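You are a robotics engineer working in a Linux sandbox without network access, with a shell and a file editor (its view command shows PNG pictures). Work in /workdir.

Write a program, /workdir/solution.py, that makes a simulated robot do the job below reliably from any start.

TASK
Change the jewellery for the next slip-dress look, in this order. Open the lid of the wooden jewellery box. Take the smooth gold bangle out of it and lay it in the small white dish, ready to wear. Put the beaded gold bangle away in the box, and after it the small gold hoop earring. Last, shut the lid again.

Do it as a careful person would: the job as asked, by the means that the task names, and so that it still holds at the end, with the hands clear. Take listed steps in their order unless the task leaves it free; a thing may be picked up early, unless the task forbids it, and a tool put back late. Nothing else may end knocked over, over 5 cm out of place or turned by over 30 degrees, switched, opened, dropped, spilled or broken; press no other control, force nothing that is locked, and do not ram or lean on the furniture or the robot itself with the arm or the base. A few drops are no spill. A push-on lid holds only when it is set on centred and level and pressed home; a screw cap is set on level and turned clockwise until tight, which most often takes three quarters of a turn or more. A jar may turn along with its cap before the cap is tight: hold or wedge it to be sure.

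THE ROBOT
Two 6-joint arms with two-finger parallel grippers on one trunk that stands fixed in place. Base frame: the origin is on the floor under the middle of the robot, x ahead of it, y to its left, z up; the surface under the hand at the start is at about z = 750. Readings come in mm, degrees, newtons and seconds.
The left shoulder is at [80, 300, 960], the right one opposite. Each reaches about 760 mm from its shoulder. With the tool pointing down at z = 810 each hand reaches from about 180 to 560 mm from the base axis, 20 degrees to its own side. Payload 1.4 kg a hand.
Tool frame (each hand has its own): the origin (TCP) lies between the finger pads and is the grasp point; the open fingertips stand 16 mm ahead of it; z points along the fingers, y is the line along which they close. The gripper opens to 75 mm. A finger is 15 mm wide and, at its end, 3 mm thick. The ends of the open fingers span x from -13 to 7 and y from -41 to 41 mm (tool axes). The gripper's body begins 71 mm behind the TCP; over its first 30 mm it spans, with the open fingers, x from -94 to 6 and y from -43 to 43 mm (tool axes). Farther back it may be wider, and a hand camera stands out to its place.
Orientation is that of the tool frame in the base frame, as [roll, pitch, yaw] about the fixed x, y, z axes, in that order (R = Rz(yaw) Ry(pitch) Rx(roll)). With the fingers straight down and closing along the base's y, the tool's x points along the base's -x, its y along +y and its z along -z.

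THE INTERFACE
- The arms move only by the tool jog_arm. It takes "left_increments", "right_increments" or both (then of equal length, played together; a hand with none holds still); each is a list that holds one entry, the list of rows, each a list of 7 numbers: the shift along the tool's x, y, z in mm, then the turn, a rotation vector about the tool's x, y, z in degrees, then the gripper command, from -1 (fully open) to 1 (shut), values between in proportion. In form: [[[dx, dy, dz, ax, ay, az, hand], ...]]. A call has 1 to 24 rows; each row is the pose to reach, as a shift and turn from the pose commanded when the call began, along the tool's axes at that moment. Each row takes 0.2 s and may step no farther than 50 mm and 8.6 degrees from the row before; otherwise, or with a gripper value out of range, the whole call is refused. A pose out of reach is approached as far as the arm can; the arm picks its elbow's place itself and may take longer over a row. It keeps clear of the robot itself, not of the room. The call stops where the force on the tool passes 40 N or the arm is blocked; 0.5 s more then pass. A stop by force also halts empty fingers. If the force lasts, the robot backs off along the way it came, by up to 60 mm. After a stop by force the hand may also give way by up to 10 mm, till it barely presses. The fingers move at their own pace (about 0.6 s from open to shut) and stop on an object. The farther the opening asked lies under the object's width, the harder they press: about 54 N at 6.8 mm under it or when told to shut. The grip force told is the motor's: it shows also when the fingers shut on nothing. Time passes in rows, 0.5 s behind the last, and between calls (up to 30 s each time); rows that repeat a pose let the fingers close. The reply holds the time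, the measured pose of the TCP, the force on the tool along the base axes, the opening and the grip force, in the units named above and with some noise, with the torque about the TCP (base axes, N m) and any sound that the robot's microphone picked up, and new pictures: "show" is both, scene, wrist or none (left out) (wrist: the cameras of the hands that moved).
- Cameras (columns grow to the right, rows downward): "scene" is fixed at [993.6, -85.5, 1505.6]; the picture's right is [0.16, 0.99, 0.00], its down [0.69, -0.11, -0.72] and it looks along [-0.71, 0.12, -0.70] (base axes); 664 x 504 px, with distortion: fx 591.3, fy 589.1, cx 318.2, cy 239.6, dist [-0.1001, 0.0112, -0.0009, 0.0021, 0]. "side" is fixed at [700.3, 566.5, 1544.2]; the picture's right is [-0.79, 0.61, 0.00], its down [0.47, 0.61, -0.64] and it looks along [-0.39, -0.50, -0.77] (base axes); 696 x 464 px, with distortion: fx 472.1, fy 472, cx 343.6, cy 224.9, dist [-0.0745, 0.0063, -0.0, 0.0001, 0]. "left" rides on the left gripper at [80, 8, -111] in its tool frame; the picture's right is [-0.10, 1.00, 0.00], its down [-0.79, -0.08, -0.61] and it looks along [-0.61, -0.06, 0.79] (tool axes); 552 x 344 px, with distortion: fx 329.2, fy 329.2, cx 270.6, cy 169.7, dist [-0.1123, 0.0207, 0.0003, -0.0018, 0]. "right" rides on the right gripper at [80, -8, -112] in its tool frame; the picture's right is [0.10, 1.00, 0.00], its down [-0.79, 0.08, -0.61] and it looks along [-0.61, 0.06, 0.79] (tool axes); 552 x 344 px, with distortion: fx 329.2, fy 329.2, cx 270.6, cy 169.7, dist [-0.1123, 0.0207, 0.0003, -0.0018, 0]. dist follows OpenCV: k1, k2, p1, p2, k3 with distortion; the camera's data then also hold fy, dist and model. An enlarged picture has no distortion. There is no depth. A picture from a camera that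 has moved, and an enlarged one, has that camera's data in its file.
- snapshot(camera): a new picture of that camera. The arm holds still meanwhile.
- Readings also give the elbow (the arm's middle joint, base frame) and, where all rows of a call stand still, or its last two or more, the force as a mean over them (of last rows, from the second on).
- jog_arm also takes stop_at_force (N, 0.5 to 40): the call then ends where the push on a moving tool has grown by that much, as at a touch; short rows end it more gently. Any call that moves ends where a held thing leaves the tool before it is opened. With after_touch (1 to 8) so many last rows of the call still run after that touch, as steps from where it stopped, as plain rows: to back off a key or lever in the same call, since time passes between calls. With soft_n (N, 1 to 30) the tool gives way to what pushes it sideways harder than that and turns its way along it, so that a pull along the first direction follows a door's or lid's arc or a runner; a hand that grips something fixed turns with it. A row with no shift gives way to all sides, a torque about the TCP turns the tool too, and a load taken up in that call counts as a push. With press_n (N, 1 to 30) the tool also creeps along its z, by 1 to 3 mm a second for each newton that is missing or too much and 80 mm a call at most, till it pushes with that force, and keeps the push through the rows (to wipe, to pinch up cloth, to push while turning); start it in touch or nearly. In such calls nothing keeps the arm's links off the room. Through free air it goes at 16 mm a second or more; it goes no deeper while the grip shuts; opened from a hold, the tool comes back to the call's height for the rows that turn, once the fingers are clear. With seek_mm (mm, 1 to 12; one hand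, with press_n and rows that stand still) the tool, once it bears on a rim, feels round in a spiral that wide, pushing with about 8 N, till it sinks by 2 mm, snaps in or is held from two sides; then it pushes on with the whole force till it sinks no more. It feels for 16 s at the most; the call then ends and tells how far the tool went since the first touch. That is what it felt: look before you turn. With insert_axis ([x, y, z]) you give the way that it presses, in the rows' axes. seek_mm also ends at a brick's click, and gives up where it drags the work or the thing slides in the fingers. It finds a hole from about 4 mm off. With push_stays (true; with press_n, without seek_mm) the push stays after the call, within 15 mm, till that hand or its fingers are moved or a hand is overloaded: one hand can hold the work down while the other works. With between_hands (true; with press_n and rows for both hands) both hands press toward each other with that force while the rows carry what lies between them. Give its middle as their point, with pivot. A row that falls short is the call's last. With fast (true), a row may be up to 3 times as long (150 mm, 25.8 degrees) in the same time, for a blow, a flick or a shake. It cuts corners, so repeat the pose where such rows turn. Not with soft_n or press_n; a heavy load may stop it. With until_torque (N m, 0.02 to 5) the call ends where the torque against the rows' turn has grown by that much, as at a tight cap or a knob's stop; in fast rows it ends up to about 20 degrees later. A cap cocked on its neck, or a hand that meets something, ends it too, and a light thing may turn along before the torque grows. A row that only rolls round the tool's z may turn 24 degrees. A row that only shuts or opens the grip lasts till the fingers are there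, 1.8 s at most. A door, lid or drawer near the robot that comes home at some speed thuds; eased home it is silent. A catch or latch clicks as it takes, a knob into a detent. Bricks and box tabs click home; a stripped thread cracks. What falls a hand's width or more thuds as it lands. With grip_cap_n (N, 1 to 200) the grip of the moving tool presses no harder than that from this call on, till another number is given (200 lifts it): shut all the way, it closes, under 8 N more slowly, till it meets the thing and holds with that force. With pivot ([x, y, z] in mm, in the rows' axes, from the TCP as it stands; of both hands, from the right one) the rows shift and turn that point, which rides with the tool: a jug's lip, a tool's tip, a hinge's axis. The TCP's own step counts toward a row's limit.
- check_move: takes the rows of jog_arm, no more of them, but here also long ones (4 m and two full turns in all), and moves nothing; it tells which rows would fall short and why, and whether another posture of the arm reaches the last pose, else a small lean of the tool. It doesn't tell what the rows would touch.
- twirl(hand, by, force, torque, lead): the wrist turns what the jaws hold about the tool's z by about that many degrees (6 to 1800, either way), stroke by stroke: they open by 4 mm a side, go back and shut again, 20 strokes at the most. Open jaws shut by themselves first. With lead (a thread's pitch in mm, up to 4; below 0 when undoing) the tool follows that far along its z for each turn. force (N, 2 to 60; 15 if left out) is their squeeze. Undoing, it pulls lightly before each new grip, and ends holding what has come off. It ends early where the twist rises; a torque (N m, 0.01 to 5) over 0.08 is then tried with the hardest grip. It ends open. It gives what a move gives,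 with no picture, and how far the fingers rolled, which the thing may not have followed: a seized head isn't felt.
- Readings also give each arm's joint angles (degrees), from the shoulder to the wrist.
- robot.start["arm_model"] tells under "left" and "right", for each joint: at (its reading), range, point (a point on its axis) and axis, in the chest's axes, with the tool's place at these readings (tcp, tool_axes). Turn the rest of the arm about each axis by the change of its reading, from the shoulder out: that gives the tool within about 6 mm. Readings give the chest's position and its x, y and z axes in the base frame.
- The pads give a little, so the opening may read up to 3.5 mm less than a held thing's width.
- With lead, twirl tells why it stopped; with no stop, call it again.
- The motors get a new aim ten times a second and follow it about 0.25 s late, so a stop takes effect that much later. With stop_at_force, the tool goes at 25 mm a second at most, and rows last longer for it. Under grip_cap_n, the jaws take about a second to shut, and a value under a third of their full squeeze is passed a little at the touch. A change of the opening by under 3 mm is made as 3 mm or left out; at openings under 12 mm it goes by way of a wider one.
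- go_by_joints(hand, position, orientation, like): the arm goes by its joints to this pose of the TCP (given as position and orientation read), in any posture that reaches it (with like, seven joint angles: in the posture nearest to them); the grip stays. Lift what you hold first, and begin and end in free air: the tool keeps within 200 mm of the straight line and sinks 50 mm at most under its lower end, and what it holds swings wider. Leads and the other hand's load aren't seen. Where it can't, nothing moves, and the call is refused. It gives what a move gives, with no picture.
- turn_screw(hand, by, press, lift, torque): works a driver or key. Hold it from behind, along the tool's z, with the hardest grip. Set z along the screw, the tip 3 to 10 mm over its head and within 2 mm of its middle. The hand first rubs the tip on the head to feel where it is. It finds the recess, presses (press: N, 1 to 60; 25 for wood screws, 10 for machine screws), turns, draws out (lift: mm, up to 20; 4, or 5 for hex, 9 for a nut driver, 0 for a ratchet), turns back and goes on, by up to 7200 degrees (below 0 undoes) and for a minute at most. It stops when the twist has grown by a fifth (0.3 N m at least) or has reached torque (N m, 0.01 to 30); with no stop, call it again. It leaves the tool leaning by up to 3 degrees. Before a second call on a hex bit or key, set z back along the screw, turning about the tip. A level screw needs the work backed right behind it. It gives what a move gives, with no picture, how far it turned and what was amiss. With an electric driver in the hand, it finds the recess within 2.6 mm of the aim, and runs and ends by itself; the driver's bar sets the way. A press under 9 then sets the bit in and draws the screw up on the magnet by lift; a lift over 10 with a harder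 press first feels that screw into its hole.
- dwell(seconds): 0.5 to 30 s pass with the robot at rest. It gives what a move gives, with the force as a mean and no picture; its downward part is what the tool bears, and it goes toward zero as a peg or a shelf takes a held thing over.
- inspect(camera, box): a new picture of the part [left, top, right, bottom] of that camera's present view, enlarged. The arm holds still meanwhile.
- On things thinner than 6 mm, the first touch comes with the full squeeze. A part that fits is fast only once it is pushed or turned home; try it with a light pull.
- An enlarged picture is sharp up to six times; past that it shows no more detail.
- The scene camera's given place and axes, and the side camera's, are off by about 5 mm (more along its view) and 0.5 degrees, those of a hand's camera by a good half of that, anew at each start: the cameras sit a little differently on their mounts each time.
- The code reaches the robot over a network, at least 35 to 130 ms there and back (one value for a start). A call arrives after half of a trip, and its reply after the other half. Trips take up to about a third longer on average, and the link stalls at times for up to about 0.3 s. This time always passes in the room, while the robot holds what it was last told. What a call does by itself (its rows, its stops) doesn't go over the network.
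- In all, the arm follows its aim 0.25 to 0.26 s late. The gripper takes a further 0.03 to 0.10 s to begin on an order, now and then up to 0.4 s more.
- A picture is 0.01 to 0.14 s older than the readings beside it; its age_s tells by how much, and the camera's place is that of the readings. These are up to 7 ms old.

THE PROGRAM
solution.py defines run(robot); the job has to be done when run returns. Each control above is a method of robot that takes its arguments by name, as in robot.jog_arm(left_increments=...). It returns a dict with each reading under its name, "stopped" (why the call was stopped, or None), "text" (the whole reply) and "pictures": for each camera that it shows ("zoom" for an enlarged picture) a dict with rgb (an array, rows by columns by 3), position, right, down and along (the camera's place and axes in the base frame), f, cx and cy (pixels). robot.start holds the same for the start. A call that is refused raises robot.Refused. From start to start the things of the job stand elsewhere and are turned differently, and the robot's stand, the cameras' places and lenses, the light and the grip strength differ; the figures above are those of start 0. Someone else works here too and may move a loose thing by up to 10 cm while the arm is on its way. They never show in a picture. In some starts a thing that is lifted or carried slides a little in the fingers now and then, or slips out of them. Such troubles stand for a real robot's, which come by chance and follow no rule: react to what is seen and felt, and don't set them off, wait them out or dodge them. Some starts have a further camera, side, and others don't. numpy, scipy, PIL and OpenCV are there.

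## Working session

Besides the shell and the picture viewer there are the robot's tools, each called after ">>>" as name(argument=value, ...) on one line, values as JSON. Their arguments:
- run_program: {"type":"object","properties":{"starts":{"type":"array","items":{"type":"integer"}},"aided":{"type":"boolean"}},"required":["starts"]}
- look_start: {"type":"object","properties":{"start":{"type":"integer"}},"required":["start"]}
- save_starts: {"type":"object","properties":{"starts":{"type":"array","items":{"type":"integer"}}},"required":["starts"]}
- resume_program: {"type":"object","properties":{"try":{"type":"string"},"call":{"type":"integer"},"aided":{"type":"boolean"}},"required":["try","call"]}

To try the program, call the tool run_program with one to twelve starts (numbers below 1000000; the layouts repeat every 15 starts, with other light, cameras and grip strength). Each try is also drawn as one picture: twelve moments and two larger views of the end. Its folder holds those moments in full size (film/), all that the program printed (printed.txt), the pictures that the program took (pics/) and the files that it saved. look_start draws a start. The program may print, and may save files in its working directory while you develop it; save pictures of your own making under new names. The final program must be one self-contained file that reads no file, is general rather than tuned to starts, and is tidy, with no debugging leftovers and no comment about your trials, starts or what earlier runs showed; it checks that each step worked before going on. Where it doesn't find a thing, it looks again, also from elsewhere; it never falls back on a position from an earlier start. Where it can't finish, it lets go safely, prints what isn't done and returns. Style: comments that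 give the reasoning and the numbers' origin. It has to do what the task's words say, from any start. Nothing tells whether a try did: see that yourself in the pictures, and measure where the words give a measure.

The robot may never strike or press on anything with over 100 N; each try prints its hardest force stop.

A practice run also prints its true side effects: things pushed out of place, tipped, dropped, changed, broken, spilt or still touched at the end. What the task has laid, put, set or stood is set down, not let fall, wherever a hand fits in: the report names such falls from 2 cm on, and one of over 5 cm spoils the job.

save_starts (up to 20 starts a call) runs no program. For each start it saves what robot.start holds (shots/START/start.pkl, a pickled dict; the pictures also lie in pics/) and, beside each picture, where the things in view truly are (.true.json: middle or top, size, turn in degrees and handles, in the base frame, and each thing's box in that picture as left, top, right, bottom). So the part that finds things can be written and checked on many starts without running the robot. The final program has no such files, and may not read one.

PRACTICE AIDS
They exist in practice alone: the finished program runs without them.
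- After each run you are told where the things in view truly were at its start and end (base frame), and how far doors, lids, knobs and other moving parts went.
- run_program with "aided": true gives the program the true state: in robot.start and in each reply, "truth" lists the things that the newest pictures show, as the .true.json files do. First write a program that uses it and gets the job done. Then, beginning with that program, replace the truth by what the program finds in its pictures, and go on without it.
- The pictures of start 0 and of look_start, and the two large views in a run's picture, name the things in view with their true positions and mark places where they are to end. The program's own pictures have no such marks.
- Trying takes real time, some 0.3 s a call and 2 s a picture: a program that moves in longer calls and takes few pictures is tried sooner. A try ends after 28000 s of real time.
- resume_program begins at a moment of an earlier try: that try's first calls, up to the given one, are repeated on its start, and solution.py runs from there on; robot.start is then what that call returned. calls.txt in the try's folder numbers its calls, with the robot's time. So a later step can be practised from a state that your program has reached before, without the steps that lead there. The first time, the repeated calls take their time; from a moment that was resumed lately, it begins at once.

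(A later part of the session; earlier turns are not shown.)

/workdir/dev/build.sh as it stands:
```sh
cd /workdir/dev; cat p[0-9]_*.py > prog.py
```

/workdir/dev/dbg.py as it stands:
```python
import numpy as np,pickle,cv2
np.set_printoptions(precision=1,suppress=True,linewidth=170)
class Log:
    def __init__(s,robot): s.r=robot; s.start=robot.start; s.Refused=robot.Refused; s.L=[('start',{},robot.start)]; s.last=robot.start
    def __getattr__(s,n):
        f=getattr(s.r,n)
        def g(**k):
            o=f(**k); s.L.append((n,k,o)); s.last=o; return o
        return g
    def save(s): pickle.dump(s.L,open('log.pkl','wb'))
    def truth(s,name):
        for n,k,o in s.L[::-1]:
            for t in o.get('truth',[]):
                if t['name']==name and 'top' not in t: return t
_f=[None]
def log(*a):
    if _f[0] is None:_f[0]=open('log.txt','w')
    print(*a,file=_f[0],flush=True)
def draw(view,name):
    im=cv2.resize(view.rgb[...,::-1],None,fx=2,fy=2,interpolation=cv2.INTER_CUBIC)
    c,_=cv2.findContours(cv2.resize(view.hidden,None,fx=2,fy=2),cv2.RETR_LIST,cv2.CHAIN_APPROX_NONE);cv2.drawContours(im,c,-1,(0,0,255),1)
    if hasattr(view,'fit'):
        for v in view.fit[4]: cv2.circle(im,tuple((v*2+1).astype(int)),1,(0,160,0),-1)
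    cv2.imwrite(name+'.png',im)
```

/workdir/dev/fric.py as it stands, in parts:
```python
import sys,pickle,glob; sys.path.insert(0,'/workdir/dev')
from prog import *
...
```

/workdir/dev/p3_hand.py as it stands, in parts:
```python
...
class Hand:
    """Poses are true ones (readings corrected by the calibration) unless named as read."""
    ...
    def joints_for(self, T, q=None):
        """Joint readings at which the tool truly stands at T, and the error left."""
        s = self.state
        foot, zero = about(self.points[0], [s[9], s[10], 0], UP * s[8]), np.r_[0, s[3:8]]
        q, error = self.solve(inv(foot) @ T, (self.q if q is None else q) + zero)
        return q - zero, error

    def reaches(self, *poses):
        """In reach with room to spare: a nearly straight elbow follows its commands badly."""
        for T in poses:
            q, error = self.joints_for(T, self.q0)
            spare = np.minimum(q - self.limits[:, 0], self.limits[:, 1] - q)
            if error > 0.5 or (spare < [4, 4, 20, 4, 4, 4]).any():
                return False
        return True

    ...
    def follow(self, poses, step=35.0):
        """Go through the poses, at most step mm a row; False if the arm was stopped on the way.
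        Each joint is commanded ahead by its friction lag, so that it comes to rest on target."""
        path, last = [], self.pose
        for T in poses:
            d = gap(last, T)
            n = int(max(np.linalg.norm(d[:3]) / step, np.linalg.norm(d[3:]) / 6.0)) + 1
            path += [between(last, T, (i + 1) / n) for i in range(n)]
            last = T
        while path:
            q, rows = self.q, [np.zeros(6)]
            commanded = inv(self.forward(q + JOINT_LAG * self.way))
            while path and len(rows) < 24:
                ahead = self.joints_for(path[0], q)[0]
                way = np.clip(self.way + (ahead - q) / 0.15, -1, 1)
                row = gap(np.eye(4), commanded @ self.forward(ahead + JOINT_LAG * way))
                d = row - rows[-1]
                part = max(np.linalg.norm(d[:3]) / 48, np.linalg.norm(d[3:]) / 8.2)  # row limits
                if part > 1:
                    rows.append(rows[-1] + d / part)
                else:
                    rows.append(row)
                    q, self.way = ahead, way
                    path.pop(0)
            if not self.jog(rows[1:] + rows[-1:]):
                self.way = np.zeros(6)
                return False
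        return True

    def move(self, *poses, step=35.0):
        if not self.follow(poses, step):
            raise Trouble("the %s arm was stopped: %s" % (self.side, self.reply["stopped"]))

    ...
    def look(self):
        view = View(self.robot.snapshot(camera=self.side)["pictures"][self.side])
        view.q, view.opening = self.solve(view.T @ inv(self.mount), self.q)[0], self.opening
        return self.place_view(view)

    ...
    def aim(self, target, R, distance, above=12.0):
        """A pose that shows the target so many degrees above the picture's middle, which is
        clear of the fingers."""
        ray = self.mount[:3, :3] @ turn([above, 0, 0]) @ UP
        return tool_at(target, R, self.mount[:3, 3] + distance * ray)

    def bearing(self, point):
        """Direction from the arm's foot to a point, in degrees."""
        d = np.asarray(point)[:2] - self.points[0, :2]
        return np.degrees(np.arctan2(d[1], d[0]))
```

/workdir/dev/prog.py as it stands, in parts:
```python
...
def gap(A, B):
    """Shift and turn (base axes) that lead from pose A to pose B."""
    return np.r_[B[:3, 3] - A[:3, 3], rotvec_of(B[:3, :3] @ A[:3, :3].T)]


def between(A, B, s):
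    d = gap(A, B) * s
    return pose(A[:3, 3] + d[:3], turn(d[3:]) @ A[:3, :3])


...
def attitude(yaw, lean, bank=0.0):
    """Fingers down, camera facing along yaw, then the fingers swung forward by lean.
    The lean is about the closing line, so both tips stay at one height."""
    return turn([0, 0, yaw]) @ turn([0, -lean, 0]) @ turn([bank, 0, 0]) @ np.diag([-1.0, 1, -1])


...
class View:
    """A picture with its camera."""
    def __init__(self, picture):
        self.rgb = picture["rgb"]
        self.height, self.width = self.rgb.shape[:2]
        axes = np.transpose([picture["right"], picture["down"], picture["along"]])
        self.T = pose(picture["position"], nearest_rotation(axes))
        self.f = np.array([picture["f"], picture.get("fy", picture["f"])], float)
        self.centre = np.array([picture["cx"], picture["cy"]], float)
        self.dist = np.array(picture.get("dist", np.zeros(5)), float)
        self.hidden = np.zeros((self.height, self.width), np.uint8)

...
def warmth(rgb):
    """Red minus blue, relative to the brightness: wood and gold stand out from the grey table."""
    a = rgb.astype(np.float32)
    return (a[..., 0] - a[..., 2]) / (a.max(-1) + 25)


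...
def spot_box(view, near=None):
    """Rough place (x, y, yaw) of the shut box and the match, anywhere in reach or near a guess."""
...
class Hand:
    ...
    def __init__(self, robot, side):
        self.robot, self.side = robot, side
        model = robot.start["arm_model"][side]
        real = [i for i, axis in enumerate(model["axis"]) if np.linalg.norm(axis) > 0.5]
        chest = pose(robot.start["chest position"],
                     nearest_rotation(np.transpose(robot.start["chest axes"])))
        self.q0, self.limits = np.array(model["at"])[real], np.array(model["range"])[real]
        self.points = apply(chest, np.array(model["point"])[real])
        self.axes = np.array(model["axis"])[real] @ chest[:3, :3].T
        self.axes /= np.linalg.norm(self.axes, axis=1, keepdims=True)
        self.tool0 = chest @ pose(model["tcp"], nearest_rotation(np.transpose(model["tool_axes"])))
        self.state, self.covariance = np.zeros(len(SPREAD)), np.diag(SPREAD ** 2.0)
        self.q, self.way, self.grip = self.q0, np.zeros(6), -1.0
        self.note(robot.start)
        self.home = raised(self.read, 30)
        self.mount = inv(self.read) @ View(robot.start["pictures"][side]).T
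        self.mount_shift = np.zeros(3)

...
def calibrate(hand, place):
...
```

View /tmp/m.png

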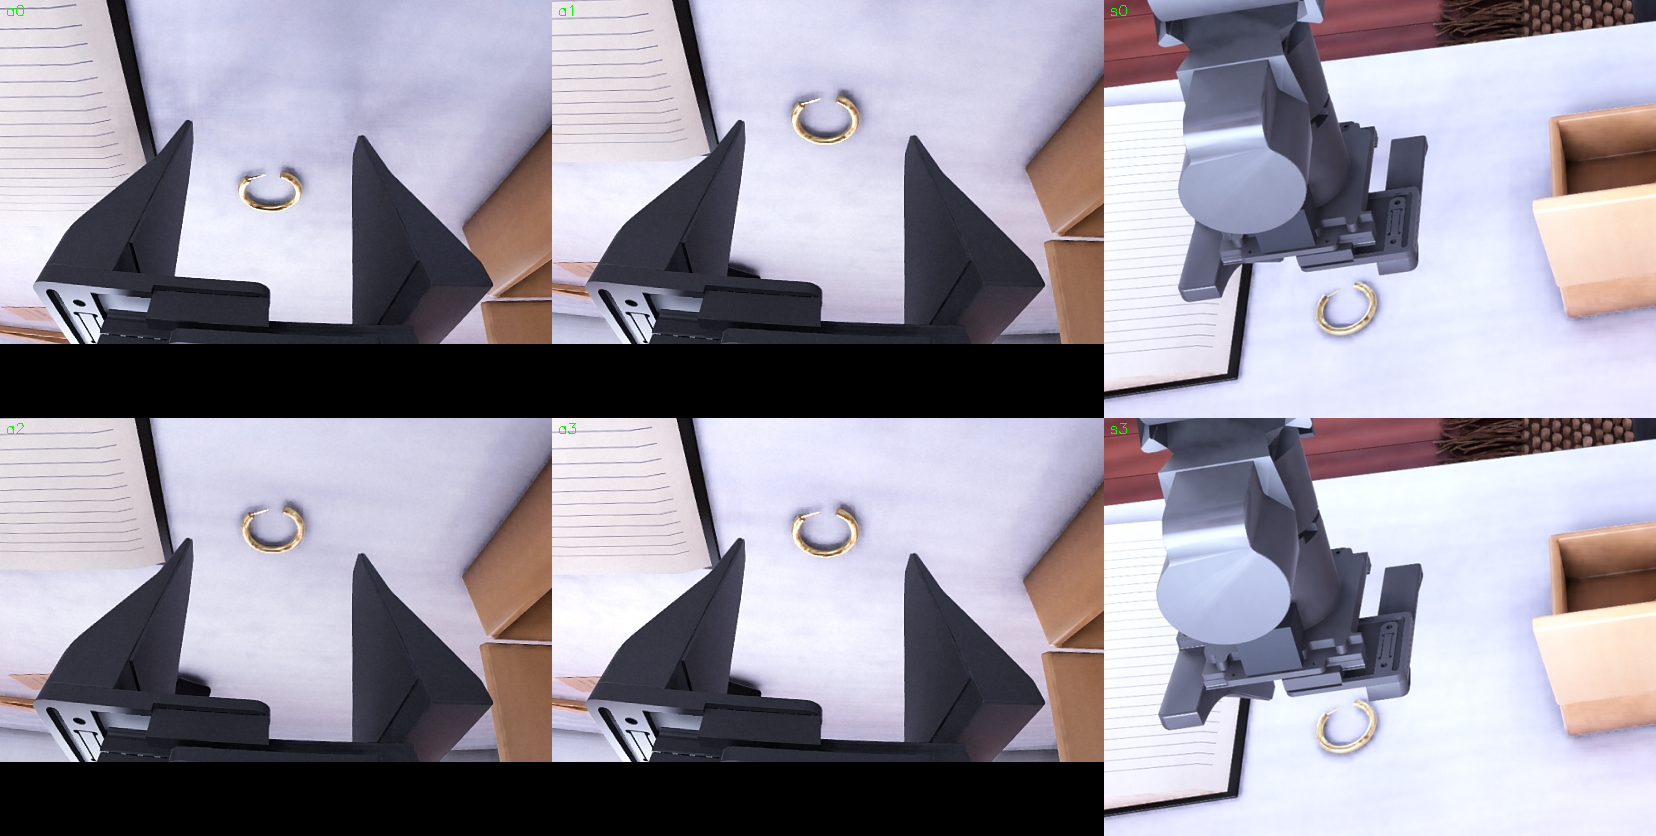

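```bash
cd /workdir && cat > solution.py <<'E'
import sys; sys.path.insert(0,'/workdir/dev')
from prog import *
from dbg import *
def run(robot):
    L=pickle.load(open('/workdir/runs/009_start0/log.pkl','rb'))
    robot=Log(robot)
    def rep(o): log(o['time'],o['right_position'],o['right_orientation'],o['right_joint angles'],o['right_contact_force'])
    def shot():
        o=robot.snapshot(camera='right');p=o['pictures']['right'];m=warmth(p['rgb'])[:260,200:340]>.2;r,c=np.nonzero(m);log('  ',p['position'],p['age_s'],(r.min()+r.max())/2,o['text'][:40].replace('\n',' '))
    try:
        rep(robot.jog_arm(**L[45][1]))
        for i in range(14): shot()
        back=[[-11,-1.6,0,0,5.4,0,-1],[-21,-2.8,0,0,10.8,0,-1]]+[[-28,-3,-18,-1.4,16,0,-1]]*2
        for extra in (0,1,2,4):
            rep(robot.jog_arm(right_increments=[back]));robot.dwell(seconds=1)
            r=L[45][1]['right_increments'][0]
            rep(robot.jog_arm(right_increments=[r+r[-1:]*extra]))
            for i in range(2): shot()
            rep(robot.dwell(seconds=.5));shot()
    finally: robot.save()
E
```

```text
(no output)
```

>>> resume_program(try="009_start0", call=44)

```text
start 0: the program ran to its end; ended at 89 s after 43 calls; force stops 0; side effects: none; picture: runs/011_start0/film.png
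truly, at the start (base frame, mm): jewellery box lid middle [479.0, -60.0, 804.0], turned to -0.0 degrees (shut 0.0, open 105.0); trinket dish top [350.0, 90.0, 754.0], turned -174.0 degrees; beaded bangle middle [414.0, 343.0, 755.0], turned -42.0 degrees; hoop earring middle [511.0, -277.0, 752.0], turned -162.0 degrees; notebook cover middle [440.0, -423.0, 757.0], turned to 0.0 degrees (shut 178.0, open 0.0); green pen middle [463.0, -514.0, 763.0], turned -1.0 degrees; trinket dish middle [350.0, 90.0, 759.0], turned -174.0 degrees; ribbon marker middle [305.0, -496.0, 733.0]; jewellery box middle [480.0, -60.0, 775.0], turned 0.0 degrees; open notebook middle [440.0, -575.0, 755.0], turned 0.0 degrees; scented candle middle [718.0, 297.0, 806.0], turned -40.0 degrees; soft leather tie belt middle [757.0, -362.0, 768.0], its own corners [[744.0, -378.0, 779.0], [769.0, -347.0, 776.0], [762.0, -343.0, 754.0], [737.0, -373.0, 754.0]], 8% lying open; scented candle middle [762.0, 392.0, 806.0], turned 0.0 degrees; round tray middle [775.0, 338.0, 757.0], turned 0.0 degrees; spiral notepad middle [713.0, 84.0, 754.0], turned -55.0 degrees; scented candle middle [815.0, 318.0, 800.0], turned -75.0 degrees
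truly, at the end (base frame, mm): jewellery box lid middle [557.0, -60.0, 859.0], turned to 103.8 degrees (shut 0.0, open 105.0); plain bangle middle [479.0, -60.0, 759.0], turned 0.0 degrees; trinket dish top [350.0, 90.0, 754.0], turned -174.0 degrees; beaded bangle middle [414.0, 343.0, 755.0], turned -42.0 degrees; jewellery box top [479.0, -60.0, 756.0], turned 0.0 degrees; hoop earring middle [511.0, -277.0, 752.0], turned -162.0 degrees; notebook cover middle [440.0, -423.0, 757.0], turned to 0.0 degrees (shut 178.0, open 0.0); jewellery box middle [479.0, -60.0, 775.0], turned 0.0 degrees; green pen middle [463.0, -514.0, 763.0], turned -1.0 degrees; trinket dish middle [350.0, 90.0, 759.0], turned -174.0 degrees; ribbon marker middle [305.0, -496.0, 733.0]; open notebook middle [440.0, -575.0, 755.0], turned 0.0 degrees; soft leather tie belt middle [757.0, -362.0, 768.0], its own corners [[744.0, -378.0, 779.0], [769.0, -347.0, 776.0], [762.0, -343.0, 754.0], [737.0, -373.0, 754.0]], 8% lying open; scented candle middle [718.0, 297.0, 806.0], turned -40.0 degrees; scented candle middle [762.0, 392.0, 806.0], turned 0.0 degrees; round tray middle [775.0, 338.0, 757.0], turned 0.0 degrees
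truly, parts that move: jewellery box lid turns from 0 (shut) to 105 (open) degrees: -0 at the start, -0 to 103.8 on the way, 103.8 at the end; notebook cover turns from 178 (shut) to 0 (open) degrees: 0 at the start, 0 to 0 on the way, 0 at the end
```

```bash
cd /workdir/runs/011_start0 && cat log.txt; cat calls.txt | tail -45 | head -20
```

```text
63.2 [493.5, -277.6, 786.9] [179.2, 12.3, -177.5] [2.7, 44.0, 0.0, 87.9, 35.8, 89.2, 0.2] [-7.5, -0.4, -0.7]
   [ 391.4 -291.5  879.3] 0.106 190.5 taken
   [ 391.9 -291.5  879.7] 0.116 184.5 taken
   [ 392.1 -291.7  879.9] 0.113 172.0 taken
   [ 391.5 -291.6  879.7] 0.1 161.0 taken
   [ 389.5 -291.6  878.8] 0.101 154.5 taken
   [ 389.3 -291.5  878.9] 0.111 153.0 taken
   [ 391.1 -291.5  879.7] 0.088 141.0 taken
   [ 393.5 -291.2  880.9] 0.088 127.0 taken
   [ 393.7 -291.2  881. ] 0.089 120.0 taken
   [ 393.7 -291.2  881. ] 0.109 119.5 taken
   [ 393.7 -291.2  881. ] 0.086 119.5 taken
   [ 393.7 -291.2  881. ] 0.087 119.5 taken
   [ 393.7 -291.2  881. ] 0.087 119.5 taken
   [ 393.7 -291.2  881. ] 0.097 119.0 taken
66.1 [524.2, -276.3, 821.4] [178.1, -2.3, -177.2] [2.3, 68.7, 0.0, 34.2, 79.3, 88.2, -0.4] [-2.9, 0.5, 1.0]
69.1 [487.6, -277.4, 800.0] [179.2, 12.2, -177.7] [2.7, 41.5, 0.0, 89.0, 37.3, 89.3, 0.4] [8.7, -0.5, -1.6]
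   [ 386.2 -291.1  892.2] 0.094 118.0 taken
   [ 386.1 -291.1  892.2] 0.084 117.5 taken
70.5 [487.5, -277.3, 799.8] [179.2, 12.2, -177.7] [2.7, 41.6, 0.0, 89.0, 37.3, 89.3, 0.4] [4.3, -0.1, -1.2]
   [ 386.1 -291.   892.2] 0.089 117.5 taken
72.0 [512.8, -276.9, 833.5] [178.1, -2.7, -177.3] [2.3, 63.6, 0.0, 41.4, 77.6, 88.1, -0.4] [-13.6, -0.1, 0.2]
75.1 [479.2, -277.1, 815.8] [179.2, 12.7, -177.8] [2.8, 37.9, 0.0, 91.3, 38.1, 89.3, 0.6] [4.7, 0.0, -1.2]
   [ 376.8 -290.5  907.2] 0.112 109.0 taken
   [ 376.8 -290.5  907.2] 0.113 109.0 taken
76.4 [479.2, -277.1, 815.9] [179.2, 12.7, -177.8] [2.8, 37.9, 0.0, 91.3, 38.1, 89.3, 0.6] [4.5, -0.3, -0.5]
   [ 376.8 -290.5  907.2] 0.097 109.0 taken
77.9 [503.2, -276.3, 848.4] [178.1, -2.3, -177.1] [2.4, 58.6, 0.0, 47.6, 76.1, 88.1, -0.5] [-5.1, 0.7, -0.2]
81.3 [471.1, -276.9, 830.7] [179.1, 12.7, -177.6] [2.8, 34.9, 0.0, 92.7, 39.7, 89.2, 0.4] [4.5, -0.1, 0.5]
   [ 368.9 -291.1  921.8] 0.108 103.0 taken
   [ 368.9 -291.1  921.8] 0.085 103.0 taken
82.6 [471.1, -276.9, 830.7] [179.1, 12.7, -177.6] [2.8, 34.9, 0.0, 92.7, 39.7, 89.2, 0.4] [5.1, -0.8, 0.6]
   [ 368.9 -291.1  921.9] 0.103 103.0 taken
84.1 [491.6, -276.2, 861.3] [178.1, -2.5, -177.3] [2.5, 54.4, 0.0, 52.7, 75.4, 88.1, -0.2] [-8.8, 0.5, -0.7]
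87.8 [461.6, -276.7, 847.0] [178.8, 12.8, -177.8] [2.8, 31.5, 0.0, 94.2, 41.5, 89.0, 0.6] [4.8, 0.4, -0.2]
   [ 359.3 -290.9  938.1] 0.105 98.5 taken
   [ 359.3 -290.9  938.1] 0.106 98.5 taken
89.1 [461.5, -276.7, 847.0] [178.8, 12.8, -177.8] [2.8, 31.5, 0.0, 94.2, 41.5, 89.0, 0.6] [4.3, -0.8, -0.6]
   [ 359.3 -290.9  938.1] 0.1 98.5 taken
43 61.7 s snapshot
44 61.8 s inspect
45 63.2 s jog_arm
46 63.3 s snapshot
47 63.4 s snapshot
48 63.5 s snapshot
49 63.6 s snapshot
50 63.8 s snapshot
51 63.9 s snapshot
52 64.0 s snapshot
53 64.1 s snapshot
54 64.2 s snapshot
55 64.3 s snapshot
56 64.4 s snapshot
57 64.5 s snapshot
58 64.6 s snapshot
59 64.7 s snapshot
60 66.1 s jog_arm
61 67.7 s dwell
62 69.1 s jog_arm
```

```bash
cd /workdir && cat > solution.py <<'E'
import sys; sys.path.insert(0,'/workdir/dev')
from prog import *
from dbg import *
def run(robot):
    robot=Log(robot)
    def over(h,p,d,above=12,l0=-12):
        for lean in range(l0,45,4):
            T=h.aim(p,attitude(h.bearing(p),lean),d,above)
            if h.reaches(T):
                h.move(T,step=25);v=h.look();V.append((h.side,v,robot.last['truth']));return
    V=[]
    try:
        place,m=spot_box(View(robot.start['pictures']['scene']));log('scene',place,m)
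        R=Hand(robot,'right');L=Hand(robot,'left')
        for h in (L,R):
            views,ok,out=calibrate(h,place);log(h.side,ok,h.mount_shift,np.array(out).T*100,'\n',h.state)
            s=1 if h is L else -1
            h.move(h.home)
            for p in ([400,s*300,750],[480,s*150,750]): over(h,p,420,8)
            for name in (['trinket dish','beaded bangle'] if h is L else ['hoop earring']):
                over(h,robot.truth(name)['centre'],260)
                if name=='trinket dish': over(h,robot.truth(name)['centre'],230,14,28)
            h.move(h.home)
        pickle.dump((V,{h.side:h.state for h in (L,R)},{n:robot.truth(n) for n in('jewellery box','trinket dish','beaded bangle','hoop earring')}),open('views.pkl','wb'))
    finally: robot.save()
E
python3 - <<'E'
s=open('/workdir/dev/p3_hand.py').read()
s=s.replace('''        path, last = [], self.pose
        for T in poses:
            d = gap(last, T)
            n = int(max(np.linalg.norm(d[:3]) / step, np.linalg.norm(d[3:]) / 6.0)) + 1
            path += [between(last, T, (i + 1) / n) for i in range(n)]
            last = T
''','''        path, last, q = [], self.pose, self.q
        for T in poses:
            d, ahead = gap(last, T), self.joints_for(T, q)[0]
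            # Joints trail unequally, so fast ones would bend the path: 6 degrees a row at most.
            turned = max(np.linalg.norm(d[3:]), np.abs(ahead - q).max())
            n = int(max(np.linalg.norm(d[:3]) / step, turned / 6.0)) + 1
            path += [between(last, T, (i + 1) / n) for i in range(n)]
            last, q = T, ahead
''')
s=s.replace("(spare < [4, 4, 20, 4, 4, 4])","(spare < [4, 4, 28, 4, 4, 4])")
open('/workdir/dev/p3_hand.py','w').write(s)
E
sh dev/build.sh
```

```text
(no output)
```

>>> run_program(starts=[2,4,5,7,8,11,13,14], aided=true)

```text
start 2: the program ran to its end; ended at 60 s after 44 calls; force stops 0; side effects: none; picture: runs/012_start2/film.png
truly, at the start (base frame, mm): jewellery box lid middle [429.0, -110.0, 804.0], turned to -0.0 degrees (shut 0.0, open 105.0); trinket dish top [329.0, 82.0, 754.0], turned -177.0 degrees; beaded bangle middle [343.0, 245.0, 755.0], turned 122.0 degrees; hoop earring middle [282.0, -322.0, 752.0], turned 89.0 degrees; notebook cover middle [390.0, -473.0, 757.0], turned to 0.0 degrees (shut 178.0, open 0.0); jewellery box middle [430.0, -110.0, 775.0], turned 0.0 degrees; trinket dish middle [329.0, 82.0, 759.0], turned -177.0 degrees; green pen middle [413.0, -564.0, 763.0], turned -1.0 degrees; scented candle middle [668.0, 247.0, 806.0], turned -40.0 degrees; ribbon marker middle [255.0, -546.0, 733.0]; scented candle middle [712.0, 342.0, 806.0], turned 0.0 degrees; open notebook middle [390.0, -625.0, 755.0], turned 0.0 degrees; soft leather tie belt middle [707.0, -412.0, 768.0], its own corners [[694.0, -428.0, 779.0], [719.0, -397.0, 776.0], [712.0, -393.0, 754.0], [687.0, -423.0, 754.0]], 8% lying open; round tray middle [725.0, 288.0, 757.0], turned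 0.0 degrees; scented candle middle [765.0, 268.0, 800.0], turned -75.0 degrees; spiral notepad middle [663.0, 34.0, 754.0], turned -55.0 degrees
truly, at the end (base frame, mm): jewellery box lid middle [429.0, -110.0, 804.0], turned to -0.0 degrees (shut 0.0, open 105.0); trinket dish top [329.0, 82.0, 754.0], turned -177.0 degrees; beaded bangle middle [343.0, 245.0, 755.0], turned 122.0 degrees; hoop earring middle [282.0, -322.0, 752.0], turned 89.0 degrees; notebook cover middle [390.0, -473.0, 757.0], turned to 0.0 degrees (shut 178.0, open 0.0); jewellery box middle [430.0, -110.0, 775.0], turned 0.0 degrees; trinket dish middle [329.0, 82.0, 759.0], turned -177.0 degrees; green pen middle [413.0, -564.0, 763.0], turned -1.0 degrees; scented candle middle [668.0, 247.0, 806.0], turned -40.0 degrees; ribbon marker middle [255.0, -546.0, 733.0]; scented candle middle [712.0, 342.0, 806.0], turned 0.0 degrees; soft leather tie belt middle [707.0, -412.0, 768.0], its own corners [[694.0, -428.0, 779.0], [719.0, -397.0, 776.0], [712.0, -393.0, 754.0], [687.0, -423.0, 754.0]], 8% lying open; open notebook middle [390.0, -625.0, 755.0], turned 0.0 degrees; round tray middle [725.0, 288.0, 757.0], turned 0.0 degrees; scented candle middle [765.0, 268.0, 800.0], turned -75.0 degrees; spiral notepad middle [663.0, 34.0, 754.0], turned -55.0 degrees
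truly, parts that move: jewellery box lid turns from 0 (shut) to 105 (open) degrees: -0 at the start, -0 to -0 on the way, -0 at the end; notebook cover turns from 178 (shut) to 0 (open) degrees: 0 at the start, 0 to 0 on the way, 0 at the end

start 4: the program ran to its end; ended at 58 s after 44 calls; force stops 0; side effects: none; picture: runs/012_start4/film.png
truly, at the start (base frame, mm): jewellery box lid middle [479.0, -60.0, 804.0], turned to -0.0 degrees (shut 0.0, open 105.0); trinket dish top [484.0, 102.0, 754.0], turned 93.0 degrees; beaded bangle middle [451.0, 235.0, 755.0], turned -16.0 degrees; hoop earring middle [375.0, -238.0, 752.0], turned -23.0 degrees; notebook cover middle [440.0, -423.0, 757.0], turned to 0.0 degrees (shut 178.0, open 0.0); green pen middle [463.0, -514.0, 763.0], turned -1.0 degrees; trinket dish middle [484.0, 102.0, 759.0], turned 93.0 degrees; ribbon marker middle [305.0, -496.0, 733.0]; jewellery box middle [480.0, -60.0, 775.0], turned 0.0 degrees; open notebook middle [440.0, -575.0, 755.0], turned 0.0 degrees; scented candle middle [718.0, 297.0, 806.0], turned -40.0 degrees; soft leather tie belt middle [757.0, -362.0, 768.0], its own corners [[744.0, -378.0, 779.0], [769.0, -347.0, 776.0], [762.0, -343.0, 754.0], [737.0, -373.0, 754.0]], 8% lying open; scented candle middle [762.0, 392.0, 806.0], turned 0.0 degrees; round tray middle [775.0, 338.0, 757.0], turned 0.0 degrees; spiral notepad middle [713.0, 84.0, 754.0], turned -55.0 degrees; scented candle middle [815.0, 318.0, 800.0], turned -75.0 degrees
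truly, at the end (base frame, mm): jewellery box lid middle [479.0, -60.0, 804.0], turned to -0.0 degrees (shut 0.0, open 105.0); trinket dish top [484.0, 102.0, 754.0], turned 93.0 degrees; beaded bangle middle [451.0, 235.0, 755.0], turned -16.0 degrees; hoop earring middle [375.0, -238.0, 752.0], turned -23.0 degrees; notebook cover middle [440.0, -423.0, 757.0], turned to 0.0 degrees (shut 178.0, open 0.0); green pen middle [463.0, -514.0, 763.0], turned -1.0 degrees; trinket dish middle [484.0, 102.0, 759.0], turned 93.0 degrees; ribbon marker middle [305.0, -496.0, 733.0]; jewellery box middle [480.0, -60.0, 775.0], turned 0.0 degrees; open notebook middle [440.0, -575.0, 755.0], turned 0.0 degrees; scented candle middle [718.0, 297.0, 806.0], turned -40.0 degrees; scented candle middle [762.0, 392.0, 806.0], turned 0.0 degrees; soft leather tie belt middle [757.0, -362.0, 768.0], its own corners [[744.0, -378.0, 779.0], [769.0, -347.0, 776.0], [762.0, -343.0, 754.0], [737.0, -373.0, 754.0]], 8% lying open; round tray middle [775.0, 338.0, 757.0], turned 0.0 degrees; spiral notepad middle [713.0, 84.0, 754.0], turned -55.0 degrees; scented candle middle [815.0, 318.0, 800.0], turned -75.0 degrees
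truly, parts that move: jewellery box lid turns from 0 (shut) to 105 (open) degrees: -0 at the start, -0 to -0 on the way, -0 at the end; notebook cover turns from 178 (shut) to 0 (open) degrees: 0 at the start, 0 to 0 on the way, 0 at the end

start 5: the program ran to its end; ended at 58 s after 44 calls; force stops 0; side effects: none; picture: runs/012_start5/film.png
truly, at the start (base frame, mm): jewellery box lid middle [479.0, -60.0, 804.0], turned to -0.0 degrees (shut 0.0, open 105.0); trinket dish top [536.0, 148.0, 754.0], turned 34.0 degrees; beaded bangle middle [388.0, 269.0, 755.0], turned 125.0 degrees; hoop earring middle [494.0, -222.0, 752.0], turned 108.0 degrees; notebook cover middle [440.0, -423.0, 757.0], turned to 0.0 degrees (shut 178.0, open 0.0); trinket dish middle [536.0, 148.0, 759.0], turned 34.0 degrees; green pen middle [463.0, -514.0, 763.0], turned -1.0 degrees; ribbon marker middle [305.0, -496.0, 733.0]; jewellery box middle [480.0, -60.0, 775.0], turned 0.0 degrees; open notebook middle [440.0, -575.0, 755.0], turned 0.0 degrees; scented candle middle [718.0, 297.0, 806.0], turned -40.0 degrees; soft leather tie belt middle [757.0, -362.0, 768.0], its own corners [[744.0, -378.0, 779.0], [769.0, -347.0, 776.0], [762.0, -343.0, 754.0], [737.0, -373.0, 754.0]], 8% lying open; scented candle middle [762.0, 392.0, 806.0], turned 0.0 degrees; round tray middle [775.0, 338.0, 757.0], turned 0.0 degrees; spiral notepad middle [713.0, 84.0, 754.0], turned -55.0 degrees; scented candle middle [815.0, 318.0, 800.0], turned -75.0 degrees
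truly, at the end (base frame, mm): jewellery box lid middle [479.0, -60.0, 804.0], turned to -0.0 degrees (shut 0.0, open 105.0); trinket dish top [536.0, 148.0, 754.0], turned 34.0 degrees; beaded bangle middle [388.0, 269.0, 755.0], turned 125.0 degrees; hoop earring middle [494.0, -222.0, 752.0], turned 108.0 degrees; notebook cover middle [440.0, -423.0, 757.0], turned to 0.0 degrees (shut 178.0, open 0.0); trinket dish middle [536.0, 148.0, 759.0], turned 34.0 degrees; green pen middle [463.0, -514.0, 763.0], turned -1.0 degrees; ribbon marker middle [305.0, -496.0, 733.0]; jewellery box middle [480.0, -60.0, 775.0], turned 0.0 degrees; open notebook middle [440.0, -575.0, 755.0], turned 0.0 degrees; scented candle middle [718.0, 297.0, 806.0], turned -40.0 degrees; scented candle middle [762.0, 392.0, 806.0], turned 0.0 degrees; soft leather tie belt middle [757.0, -362.0, 768.0], its own corners [[744.0, -378.0, 779.0], [769.0, -347.0, 776.0], [762.0, -343.0, 754.0], [737.0, -373.0, 754.0]], 8% lying open; round tray middle [775.0, 338.0, 757.0], turned 0.0 degrees; spiral notepad middle [713.0, 84.0, 754.0], turned -55.0 degrees; scented candle middle [815.0, 318.0, 800.0], turned -75.0 degrees
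truly, parts that move: jewellery box lid turns from 0 (shut) to 105 (open) degrees: -0 at the start, -0 to -0 on the way, -0 at the end; notebook cover turns from 178 (shut) to 0 (open) degrees: 0 at the start, 0 to 0 on the way, 0 at the end

start 7: the program ran to its end; ended at 64 s after 44 calls; force stops 0; side effects: none; picture: runs/012_start7/film.png
truly, at the start (base frame, mm): jewellery box lid middle [479.0, -60.0, 804.0], turned to -0.0 degrees (shut 0.0, open 105.0); trinket dish top [522.0, 150.0, 754.0], turned 154.0 degrees; beaded bangle middle [445.0, 343.0, 755.0], turned -54.0 degrees; hoop earring middle [589.0, -160.0, 752.0], turned 29.0 degrees; notebook cover middle [440.0, -423.0, 757.0], turned to 0.0 degrees (shut 178.0, open 0.0); trinket dish middle [522.0, 150.0, 759.0], turned 154.0 degrees; green pen middle [463.0, -514.0, 763.0], turned -1.0 degrees; ribbon marker middle [305.0, -496.0, 733.0]; jewellery box middle [480.0, -60.0, 775.0], turned 0.0 degrees; open notebook middle [440.0, -575.0, 755.0], turned 0.0 degrees; scented candle middle [718.0, 297.0, 806.0], turned -40.0 degrees; soft leather tie belt middle [757.0, -362.0, 768.0], its own corners [[744.0, -378.0, 779.0], [769.0, -347.0, 776.0], [762.0, -343.0, 754.0], [737.0, -373.0, 754.0]], 8% lying open; scented candle middle [762.0, 392.0, 806.0], turned 0.0 degrees; round tray middle [775.0, 338.0, 757.0], turned 0.0 degrees; spiral notepad middle [713.0, 84.0, 754.0], turned -55.0 degrees; scented candle middle [815.0, 318.0, 800.0], turned -75.0 degrees
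truly, at the end (base frame, mm): jewellery box lid middle [479.0, -60.0, 804.0], turned to -0.0 degrees (shut 0.0, open 105.0); trinket dish top [522.0, 150.0, 754.0], turned 154.0 degrees; beaded bangle middle [445.0, 343.0, 755.0], turned -54.0 degrees; hoop earring middle [589.0, -160.0, 752.0], turned 29.0 degrees; notebook cover middle [440.0, -423.0, 757.0], turned to 0.0 degrees (shut 178.0, open 0.0); trinket dish middle [522.0, 150.0, 759.0], turned 154.0 degrees; green pen middle [463.0, -514.0, 763.0], turned -1.0 degrees; ribbon marker middle [305.0, -496.0, 733.0]; jewellery box middle [480.0, -60.0, 775.0], turned 0.0 degrees; open notebook middle [440.0, -575.0, 755.0], turned 0.0 degrees; scented candle middle [718.0, 297.0, 806.0], turned -40.0 degrees; scented candle middle [762.0, 392.0, 806.0], turned 0.0 degrees; soft leather tie belt middle [757.0, -362.0, 768.0], its own corners [[744.0, -378.0, 779.0], [769.0, -347.0, 776.0], [762.0, -343.0, 754.0], [737.0, -373.0, 754.0]], 8% lying open; round tray middle [775.0, 338.0, 757.0], turned 0.0 degrees; spiral notepad middle [713.0, 84.0, 754.0], turned -55.0 degrees; scented candle middle [815.0, 318.0, 800.0], turned -75.0 degrees
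truly, parts that move: jewellery box lid turns from 0 (shut) to 105 (open) degrees: -0 at the start, -0 to -0 on the way, -0 at the end; notebook cover turns from 178 (shut) to 0 (open) degrees: 0 at the start, 0 to 0 on the way, 0 at the end

start 8: the program ran to its end; ended at 64 s after 44 calls; force stops 0; side effects: none; picture: runs/012_start8/film.png
truly, at the start (base frame, mm): jewellery box lid middle [479.0, -10.0, 804.0], turned to -0.0 degrees (shut 0.0, open 105.0); trinket dish top [407.0, 155.0, 754.0], turned -149.0 degrees; beaded bangle middle [565.0, 342.0, 755.0], turned -55.0 degrees; hoop earring middle [589.0, -186.0, 752.0], turned 22.0 degrees; notebook cover middle [440.0, -373.0, 757.0], turned to 0.0 degrees (shut 178.0, open 0.0); trinket dish middle [407.0, 155.0, 759.0], turned -149.0 degrees; green pen middle [463.0, -464.0, 763.0], turned -1.0 degrees; ribbon marker middle [305.0, -446.0, 733.0]; open notebook middle [440.0, -525.0, 755.0], turned 0.0 degrees; jewellery box middle [480.0, -10.0, 775.0], turned 0.0 degrees; scented candle middle [718.0, 347.0, 806.0], turned -40.0 degrees; soft leather tie belt middle [757.0, -312.0, 768.0], its own corners [[744.0, -328.0, 779.0], [769.0, -297.0, 776.0], [762.0, -293.0, 754.0], [737.0, -323.0, 754.0]], 8% lying open; spiral notepad middle [713.0, 134.0, 754.0], turned -55.0 degrees; scented candle middle [762.0, 442.0, 806.0], turned 0.0 degrees; round tray middle [775.0, 388.0, 757.0], turned 0.0 degrees; scented candle middle [815.0, 368.0, 800.0], turned -75.0 degrees
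truly, at the end (base frame, mm): jewellery box lid middle [479.0, -10.0, 804.0], turned to -0.0 degrees (shut 0.0, open 105.0); trinket dish top [407.0, 155.0, 754.0], turned -149.0 degrees; beaded bangle middle [565.0, 342.0, 755.0], turned -55.0 degrees; hoop earring middle [589.0, -186.0, 752.0], turned 22.0 degrees; notebook cover middle [440.0, -373.0, 757.0], turned to 0.0 degrees (shut 178.0, open 0.0); trinket dish middle [407.0, 155.0, 759.0], turned -149.0 degrees; green pen middle [463.0, -464.0, 763.0], turned -1.0 degrees; ribbon marker middle [305.0, -446.0, 733.0]; open notebook middle [440.0, -525.0, 755.0], turned 0.0 degrees; jewellery box middle [480.0, -10.0, 775.0], turned 0.0 degrees; scented candle middle [718.0, 347.0, 806.0], turned -40.0 degrees; soft leather tie belt middle [757.0, -312.0, 768.0], its own corners [[744.0, -328.0, 779.0], [769.0, -297.0, 776.0], [762.0, -293.0, 754.0], [737.0, -323.0, 754.0]], 8% lying open; spiral notepad middle [713.0, 134.0, 754.0], turned -55.0 degrees; scented candle middle [762.0, 442.0, 806.0], turned 0.0 degrees; round tray middle [775.0, 388.0, 757.0], turned 0.0 degrees
truly, parts that move: jewellery box lid turns from 0 (shut) to 105 (open) degrees: -0 at the start, -0 to -0 on the way, -0 at the end; notebook cover turns from 178 (shut) to 0 (open) degrees: 0 at the start, 0 to 0 on the way, 0 at the end

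start 11: the program ran to its end; ended at 57 s after 42 calls; force stops 0; side effects: none; picture: runs/012_start11/film.png
truly, at the start (base frame, mm): jewellery box lid middle [429.0, -10.0, 804.0], turned to -0.0 degrees (shut 0.0, open 105.0); trinket dish top [314.0, 191.0, 754.0], turned -8.0 degrees; beaded bangle middle [420.0, 398.0, 755.0], turned 91.0 degrees; hoop earring middle [496.0, -159.0, 752.0], turned 110.0 degrees; notebook cover middle [390.0, -373.0, 757.0], turned to 0.0 degrees (shut 178.0, open 0.0); trinket dish middle [314.0, 191.0, 759.0], turned -8.0 degrees; green pen middle [413.0, -464.0, 763.0], turned -1.0 degrees; open notebook middle [390.0, -525.0, 755.0], turned 0.0 degrees; ribbon marker middle [255.0, -446.0, 733.0]; scented candle middle [668.0, 347.0, 806.0], turned -40.0 degrees; jewellery box middle [430.0, -10.0, 775.0], turned 0.0 degrees; soft leather tie belt middle [707.0, -312.0, 768.0], its own corners [[694.0, -328.0, 779.0], [719.0, -297.0, 776.0], [712.0, -293.0, 754.0], [687.0, -323.0, 754.0]], 8% lying open; spiral notepad middle [663.0, 134.0, 754.0], turned -55.0 degrees; scented candle middle [712.0, 442.0, 806.0], turned 0.0 degrees; round tray middle [725.0, 388.0, 757.0], turned 0.0 degrees; scented candle middle [765.0, 368.0, 800.0], turned -75.0 degrees
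truly, at the end (base frame, mm): jewellery box lid middle [429.0, -10.0, 804.0], turned to -0.0 degrees (shut 0.0, open 105.0); trinket dish top [314.0, 191.0, 754.0], turned -8.0 degrees; beaded bangle middle [420.0, 398.0, 755.0], turned 91.0 degrees; hoop earring middle [496.0, -159.0, 752.0], turned 110.0 degrees; notebook cover middle [390.0, -373.0, 757.0], turned to 0.0 degrees (shut 178.0, open 0.0); trinket dish middle [314.0, 191.0, 759.0], turned -8.0 degrees; green pen middle [413.0, -464.0, 763.0], turned -1.0 degrees; open notebook middle [390.0, -525.0, 755.0], turned 0.0 degrees; ribbon marker middle [255.0, -446.0, 733.0]; scented candle middle [668.0, 347.0, 806.0], turned -40.0 degrees; jewellery box middle [430.0, -10.0, 775.0], turned 0.0 degrees; soft leather tie belt middle [707.0, -312.0, 768.0], its own corners [[694.0, -328.0, 779.0], [719.0, -297.0, 776.0], [712.0, -293.0, 754.0], [687.0, -323.0, 754.0]], 8% lying open; spiral notepad middle [663.0, 134.0, 754.0], turned -55.0 degrees; scented candle middle [712.0, 442.0, 806.0], turned 0.0 degrees; round tray middle [725.0, 388.0, 757.0], turned 0.0 degrees; scented candle middle [765.0, 368.0, 800.0], turned -75.0 degrees
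truly, parts that move: jewellery box lid turns from 0 (shut) to 105 (open) degrees: -0 at the start, -0 to -0 on the way, -0 at the end; notebook cover turns from 178 (shut) to 0 (open) degrees: 0 at the start, 0 to 0 on the way, 0 at the end

start 13: the program ran to its end; ended at 63 s after 44 calls; force stops 0; side effects: none; picture: runs/012_start13/film.png
truly, at the start (base frame, mm): jewellery box lid middle [479.0, -60.0, 804.0], turned to -0.0 degrees (shut 0.0, open 105.0); trinket dish top [513.0, 130.0, 754.0], turned 6.0 degrees; beaded bangle middle [341.0, 330.0, 755.0], turned -20.0 degrees; hoop earring middle [597.0, -218.0, 752.0], turned -63.0 degrees; notebook cover middle [440.0, -423.0, 757.0], turned to 0.0 degrees (shut 178.0, open 0.0); trinket dish middle [513.0, 130.0, 759.0], turned 6.0 degrees; green pen middle [463.0, -514.0, 763.0], turned -1.0 degrees; ribbon marker middle [305.0, -496.0, 733.0]; jewellery box middle [480.0, -60.0, 775.0], turned 0.0 degrees; open notebook middle [440.0, -575.0, 755.0], turned 0.0 degrees; scented candle middle [718.0, 297.0, 806.0], turned -40.0 degrees; soft leather tie belt middle [757.0, -362.0, 768.0], its own corners [[744.0, -378.0, 779.0], [769.0, -347.0, 776.0], [762.0, -343.0, 754.0], [737.0, -373.0, 754.0]], 8% lying open; scented candle middle [762.0, 392.0, 806.0], turned 0.0 degrees; round tray middle [775.0, 338.0, 757.0], turned 0.0 degrees; spiral notepad middle [713.0, 84.0, 754.0], turned -55.0 degrees; scented candle middle [815.0, 318.0, 800.0], turned -75.0 degrees
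truly, at the end (base frame, mm): jewellery box lid middle [479.0, -60.0, 804.0], turned to -0.0 degrees (shut 0.0, open 105.0); trinket dish top [513.0, 130.0, 754.0], turned 6.0 degrees; beaded bangle middle [341.0, 330.0, 755.0], turned -20.0 degrees; hoop earring middle [597.0, -218.0, 752.0], turned -63.0 degrees; notebook cover middle [440.0, -423.0, 757.0], turned to 0.0 degrees (shut 178.0, open 0.0); trinket dish middle [513.0, 130.0, 759.0], turned 6.0 degrees; green pen middle [463.0, -514.0, 763.0], turned -1.0 degrees; jewellery box middle [480.0, -60.0, 775.0], turned 0.0 degrees; ribbon marker middle [305.0, -496.0, 733.0]; open notebook middle [440.0, -575.0, 755.0], turned 0.0 degrees; scented candle middle [718.0, 297.0, 806.0], turned -40.0 degrees; scented candle middle [762.0, 392.0, 806.0], turned 0.0 degrees; soft leather tie belt middle [757.0, -362.0, 768.0], its own corners [[744.0, -378.0, 779.0], [769.0, -347.0, 776.0], [762.0, -343.0, 754.0], [737.0, -373.0, 754.0]], 8% lying open; round tray middle [775.0, 338.0, 757.0], turned 0.0 degrees; spiral notepad middle [713.0, 84.0, 754.0], turned -55.0 degrees; scented candle middle [815.0, 318.0, 800.0], turned -75.0 degrees
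truly, parts that move: jewellery box lid turns from 0 (shut) to 105 (open) degrees: -0 at the start, -0 to -0 on the way, -0 at the end; notebook cover turns from 178 (shut) to 0 (open) degrees: 0 at the start, 0 to 0 on the way, 0 at the end

start 14: the program ran to its end; ended at 57 s after 44 calls; force stops 0; side effects: none; picture: runs/012_start14/film.png
truly, at the start (base frame, mm): jewellery box lid middle [429.0, -10.0, 804.0], turned to -0.0 degrees (shut 0.0, open 105.0); trinket dish top [372.0, 140.0, 754.0], turned 4.0 degrees; beaded bangle middle [415.0, 409.0, 755.0], turned -3.0 degrees; hoop earring middle [319.0, -178.0, 752.0], turned -118.0 degrees; notebook cover middle [390.0, -373.0, 757.0], turned to 0.0 degrees (shut 178.0, open 0.0); green pen middle [413.0, -464.0, 763.0], turned -1.0 degrees; trinket dish middle [372.0, 140.0, 759.0], turned 4.0 degrees; open notebook middle [390.0, -525.0, 755.0], turned 0.0 degrees; scented candle middle [668.0, 347.0, 806.0], turned -40.0 degrees; jewellery box middle [430.0, -10.0, 775.0], turned 0.0 degrees; soft leather tie belt middle [707.0, -312.0, 768.0], its own corners [[694.0, -328.0, 779.0], [719.0, -297.0, 776.0], [712.0, -293.0, 754.0], [687.0, -323.0, 754.0]], 8% lying open; spiral notepad middle [663.0, 134.0, 754.0], turned -55.0 degrees; scented candle middle [712.0, 442.0, 806.0], turned 0.0 degrees; round tray middle [725.0, 388.0, 757.0], turned 0.0 degrees; scented candle middle [765.0, 368.0, 800.0], turned -75.0 degrees; old swing tag middle [730.0, -480.0, 750.0], turned 15.0 degrees
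truly, at the end (base frame, mm): jewellery box lid middle [429.0, -10.0, 804.0], turned to -0.0 degrees (shut 0.0, open 105.0); trinket dish top [372.0, 140.0, 754.0], turned 4.0 degrees; beaded bangle middle [415.0, 409.0, 755.0], turned -3.0 degrees; hoop earring middle [319.0, -178.0, 752.0], turned -118.0 degrees; notebook cover middle [390.0, -373.0, 757.0], turned to 0.0 degrees (shut 178.0, open 0.0); trinket dish middle [372.0, 140.0, 759.0], turned 4.0 degrees; green pen middle [413.0, -464.0, 763.0], turned -1.0 degrees; open notebook middle [390.0, -525.0, 755.0], turned 0.0 degrees; scented candle middle [668.0, 347.0, 806.0], turned -40.0 degrees; jewellery box middle [430.0, -10.0, 775.0], turned 0.0 degrees; soft leather tie belt middle [707.0, -312.0, 768.0], its own corners [[694.0, -328.0, 779.0], [719.0, -297.0, 776.0], [712.0, -293.0, 754.0], [687.0, -323.0, 754.0]], 8% lying open; spiral notepad middle [663.0, 134.0, 754.0], turned -55.0 degrees; scented candle middle [712.0, 442.0, 806.0], turned 0.0 degrees; round tray middle [725.0, 388.0, 757.0], turned 0.0 degrees; old swing tag middle [730.0, -480.0, 750.0], turned 15.0 degrees; scented candle middle [765.0, 368.0, 800.0], turned -75.0 degrees
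truly, parts that move: jewellery box lid turns from 0 (shut) to 105 (open) degrees: -0 at the start, -0 to -0 on the way, -0 at the end; notebook cover turns from 178 (shut) to 0 (open) degrees: 0 at the start, 0 to 0 on the way, 0 at the end
```

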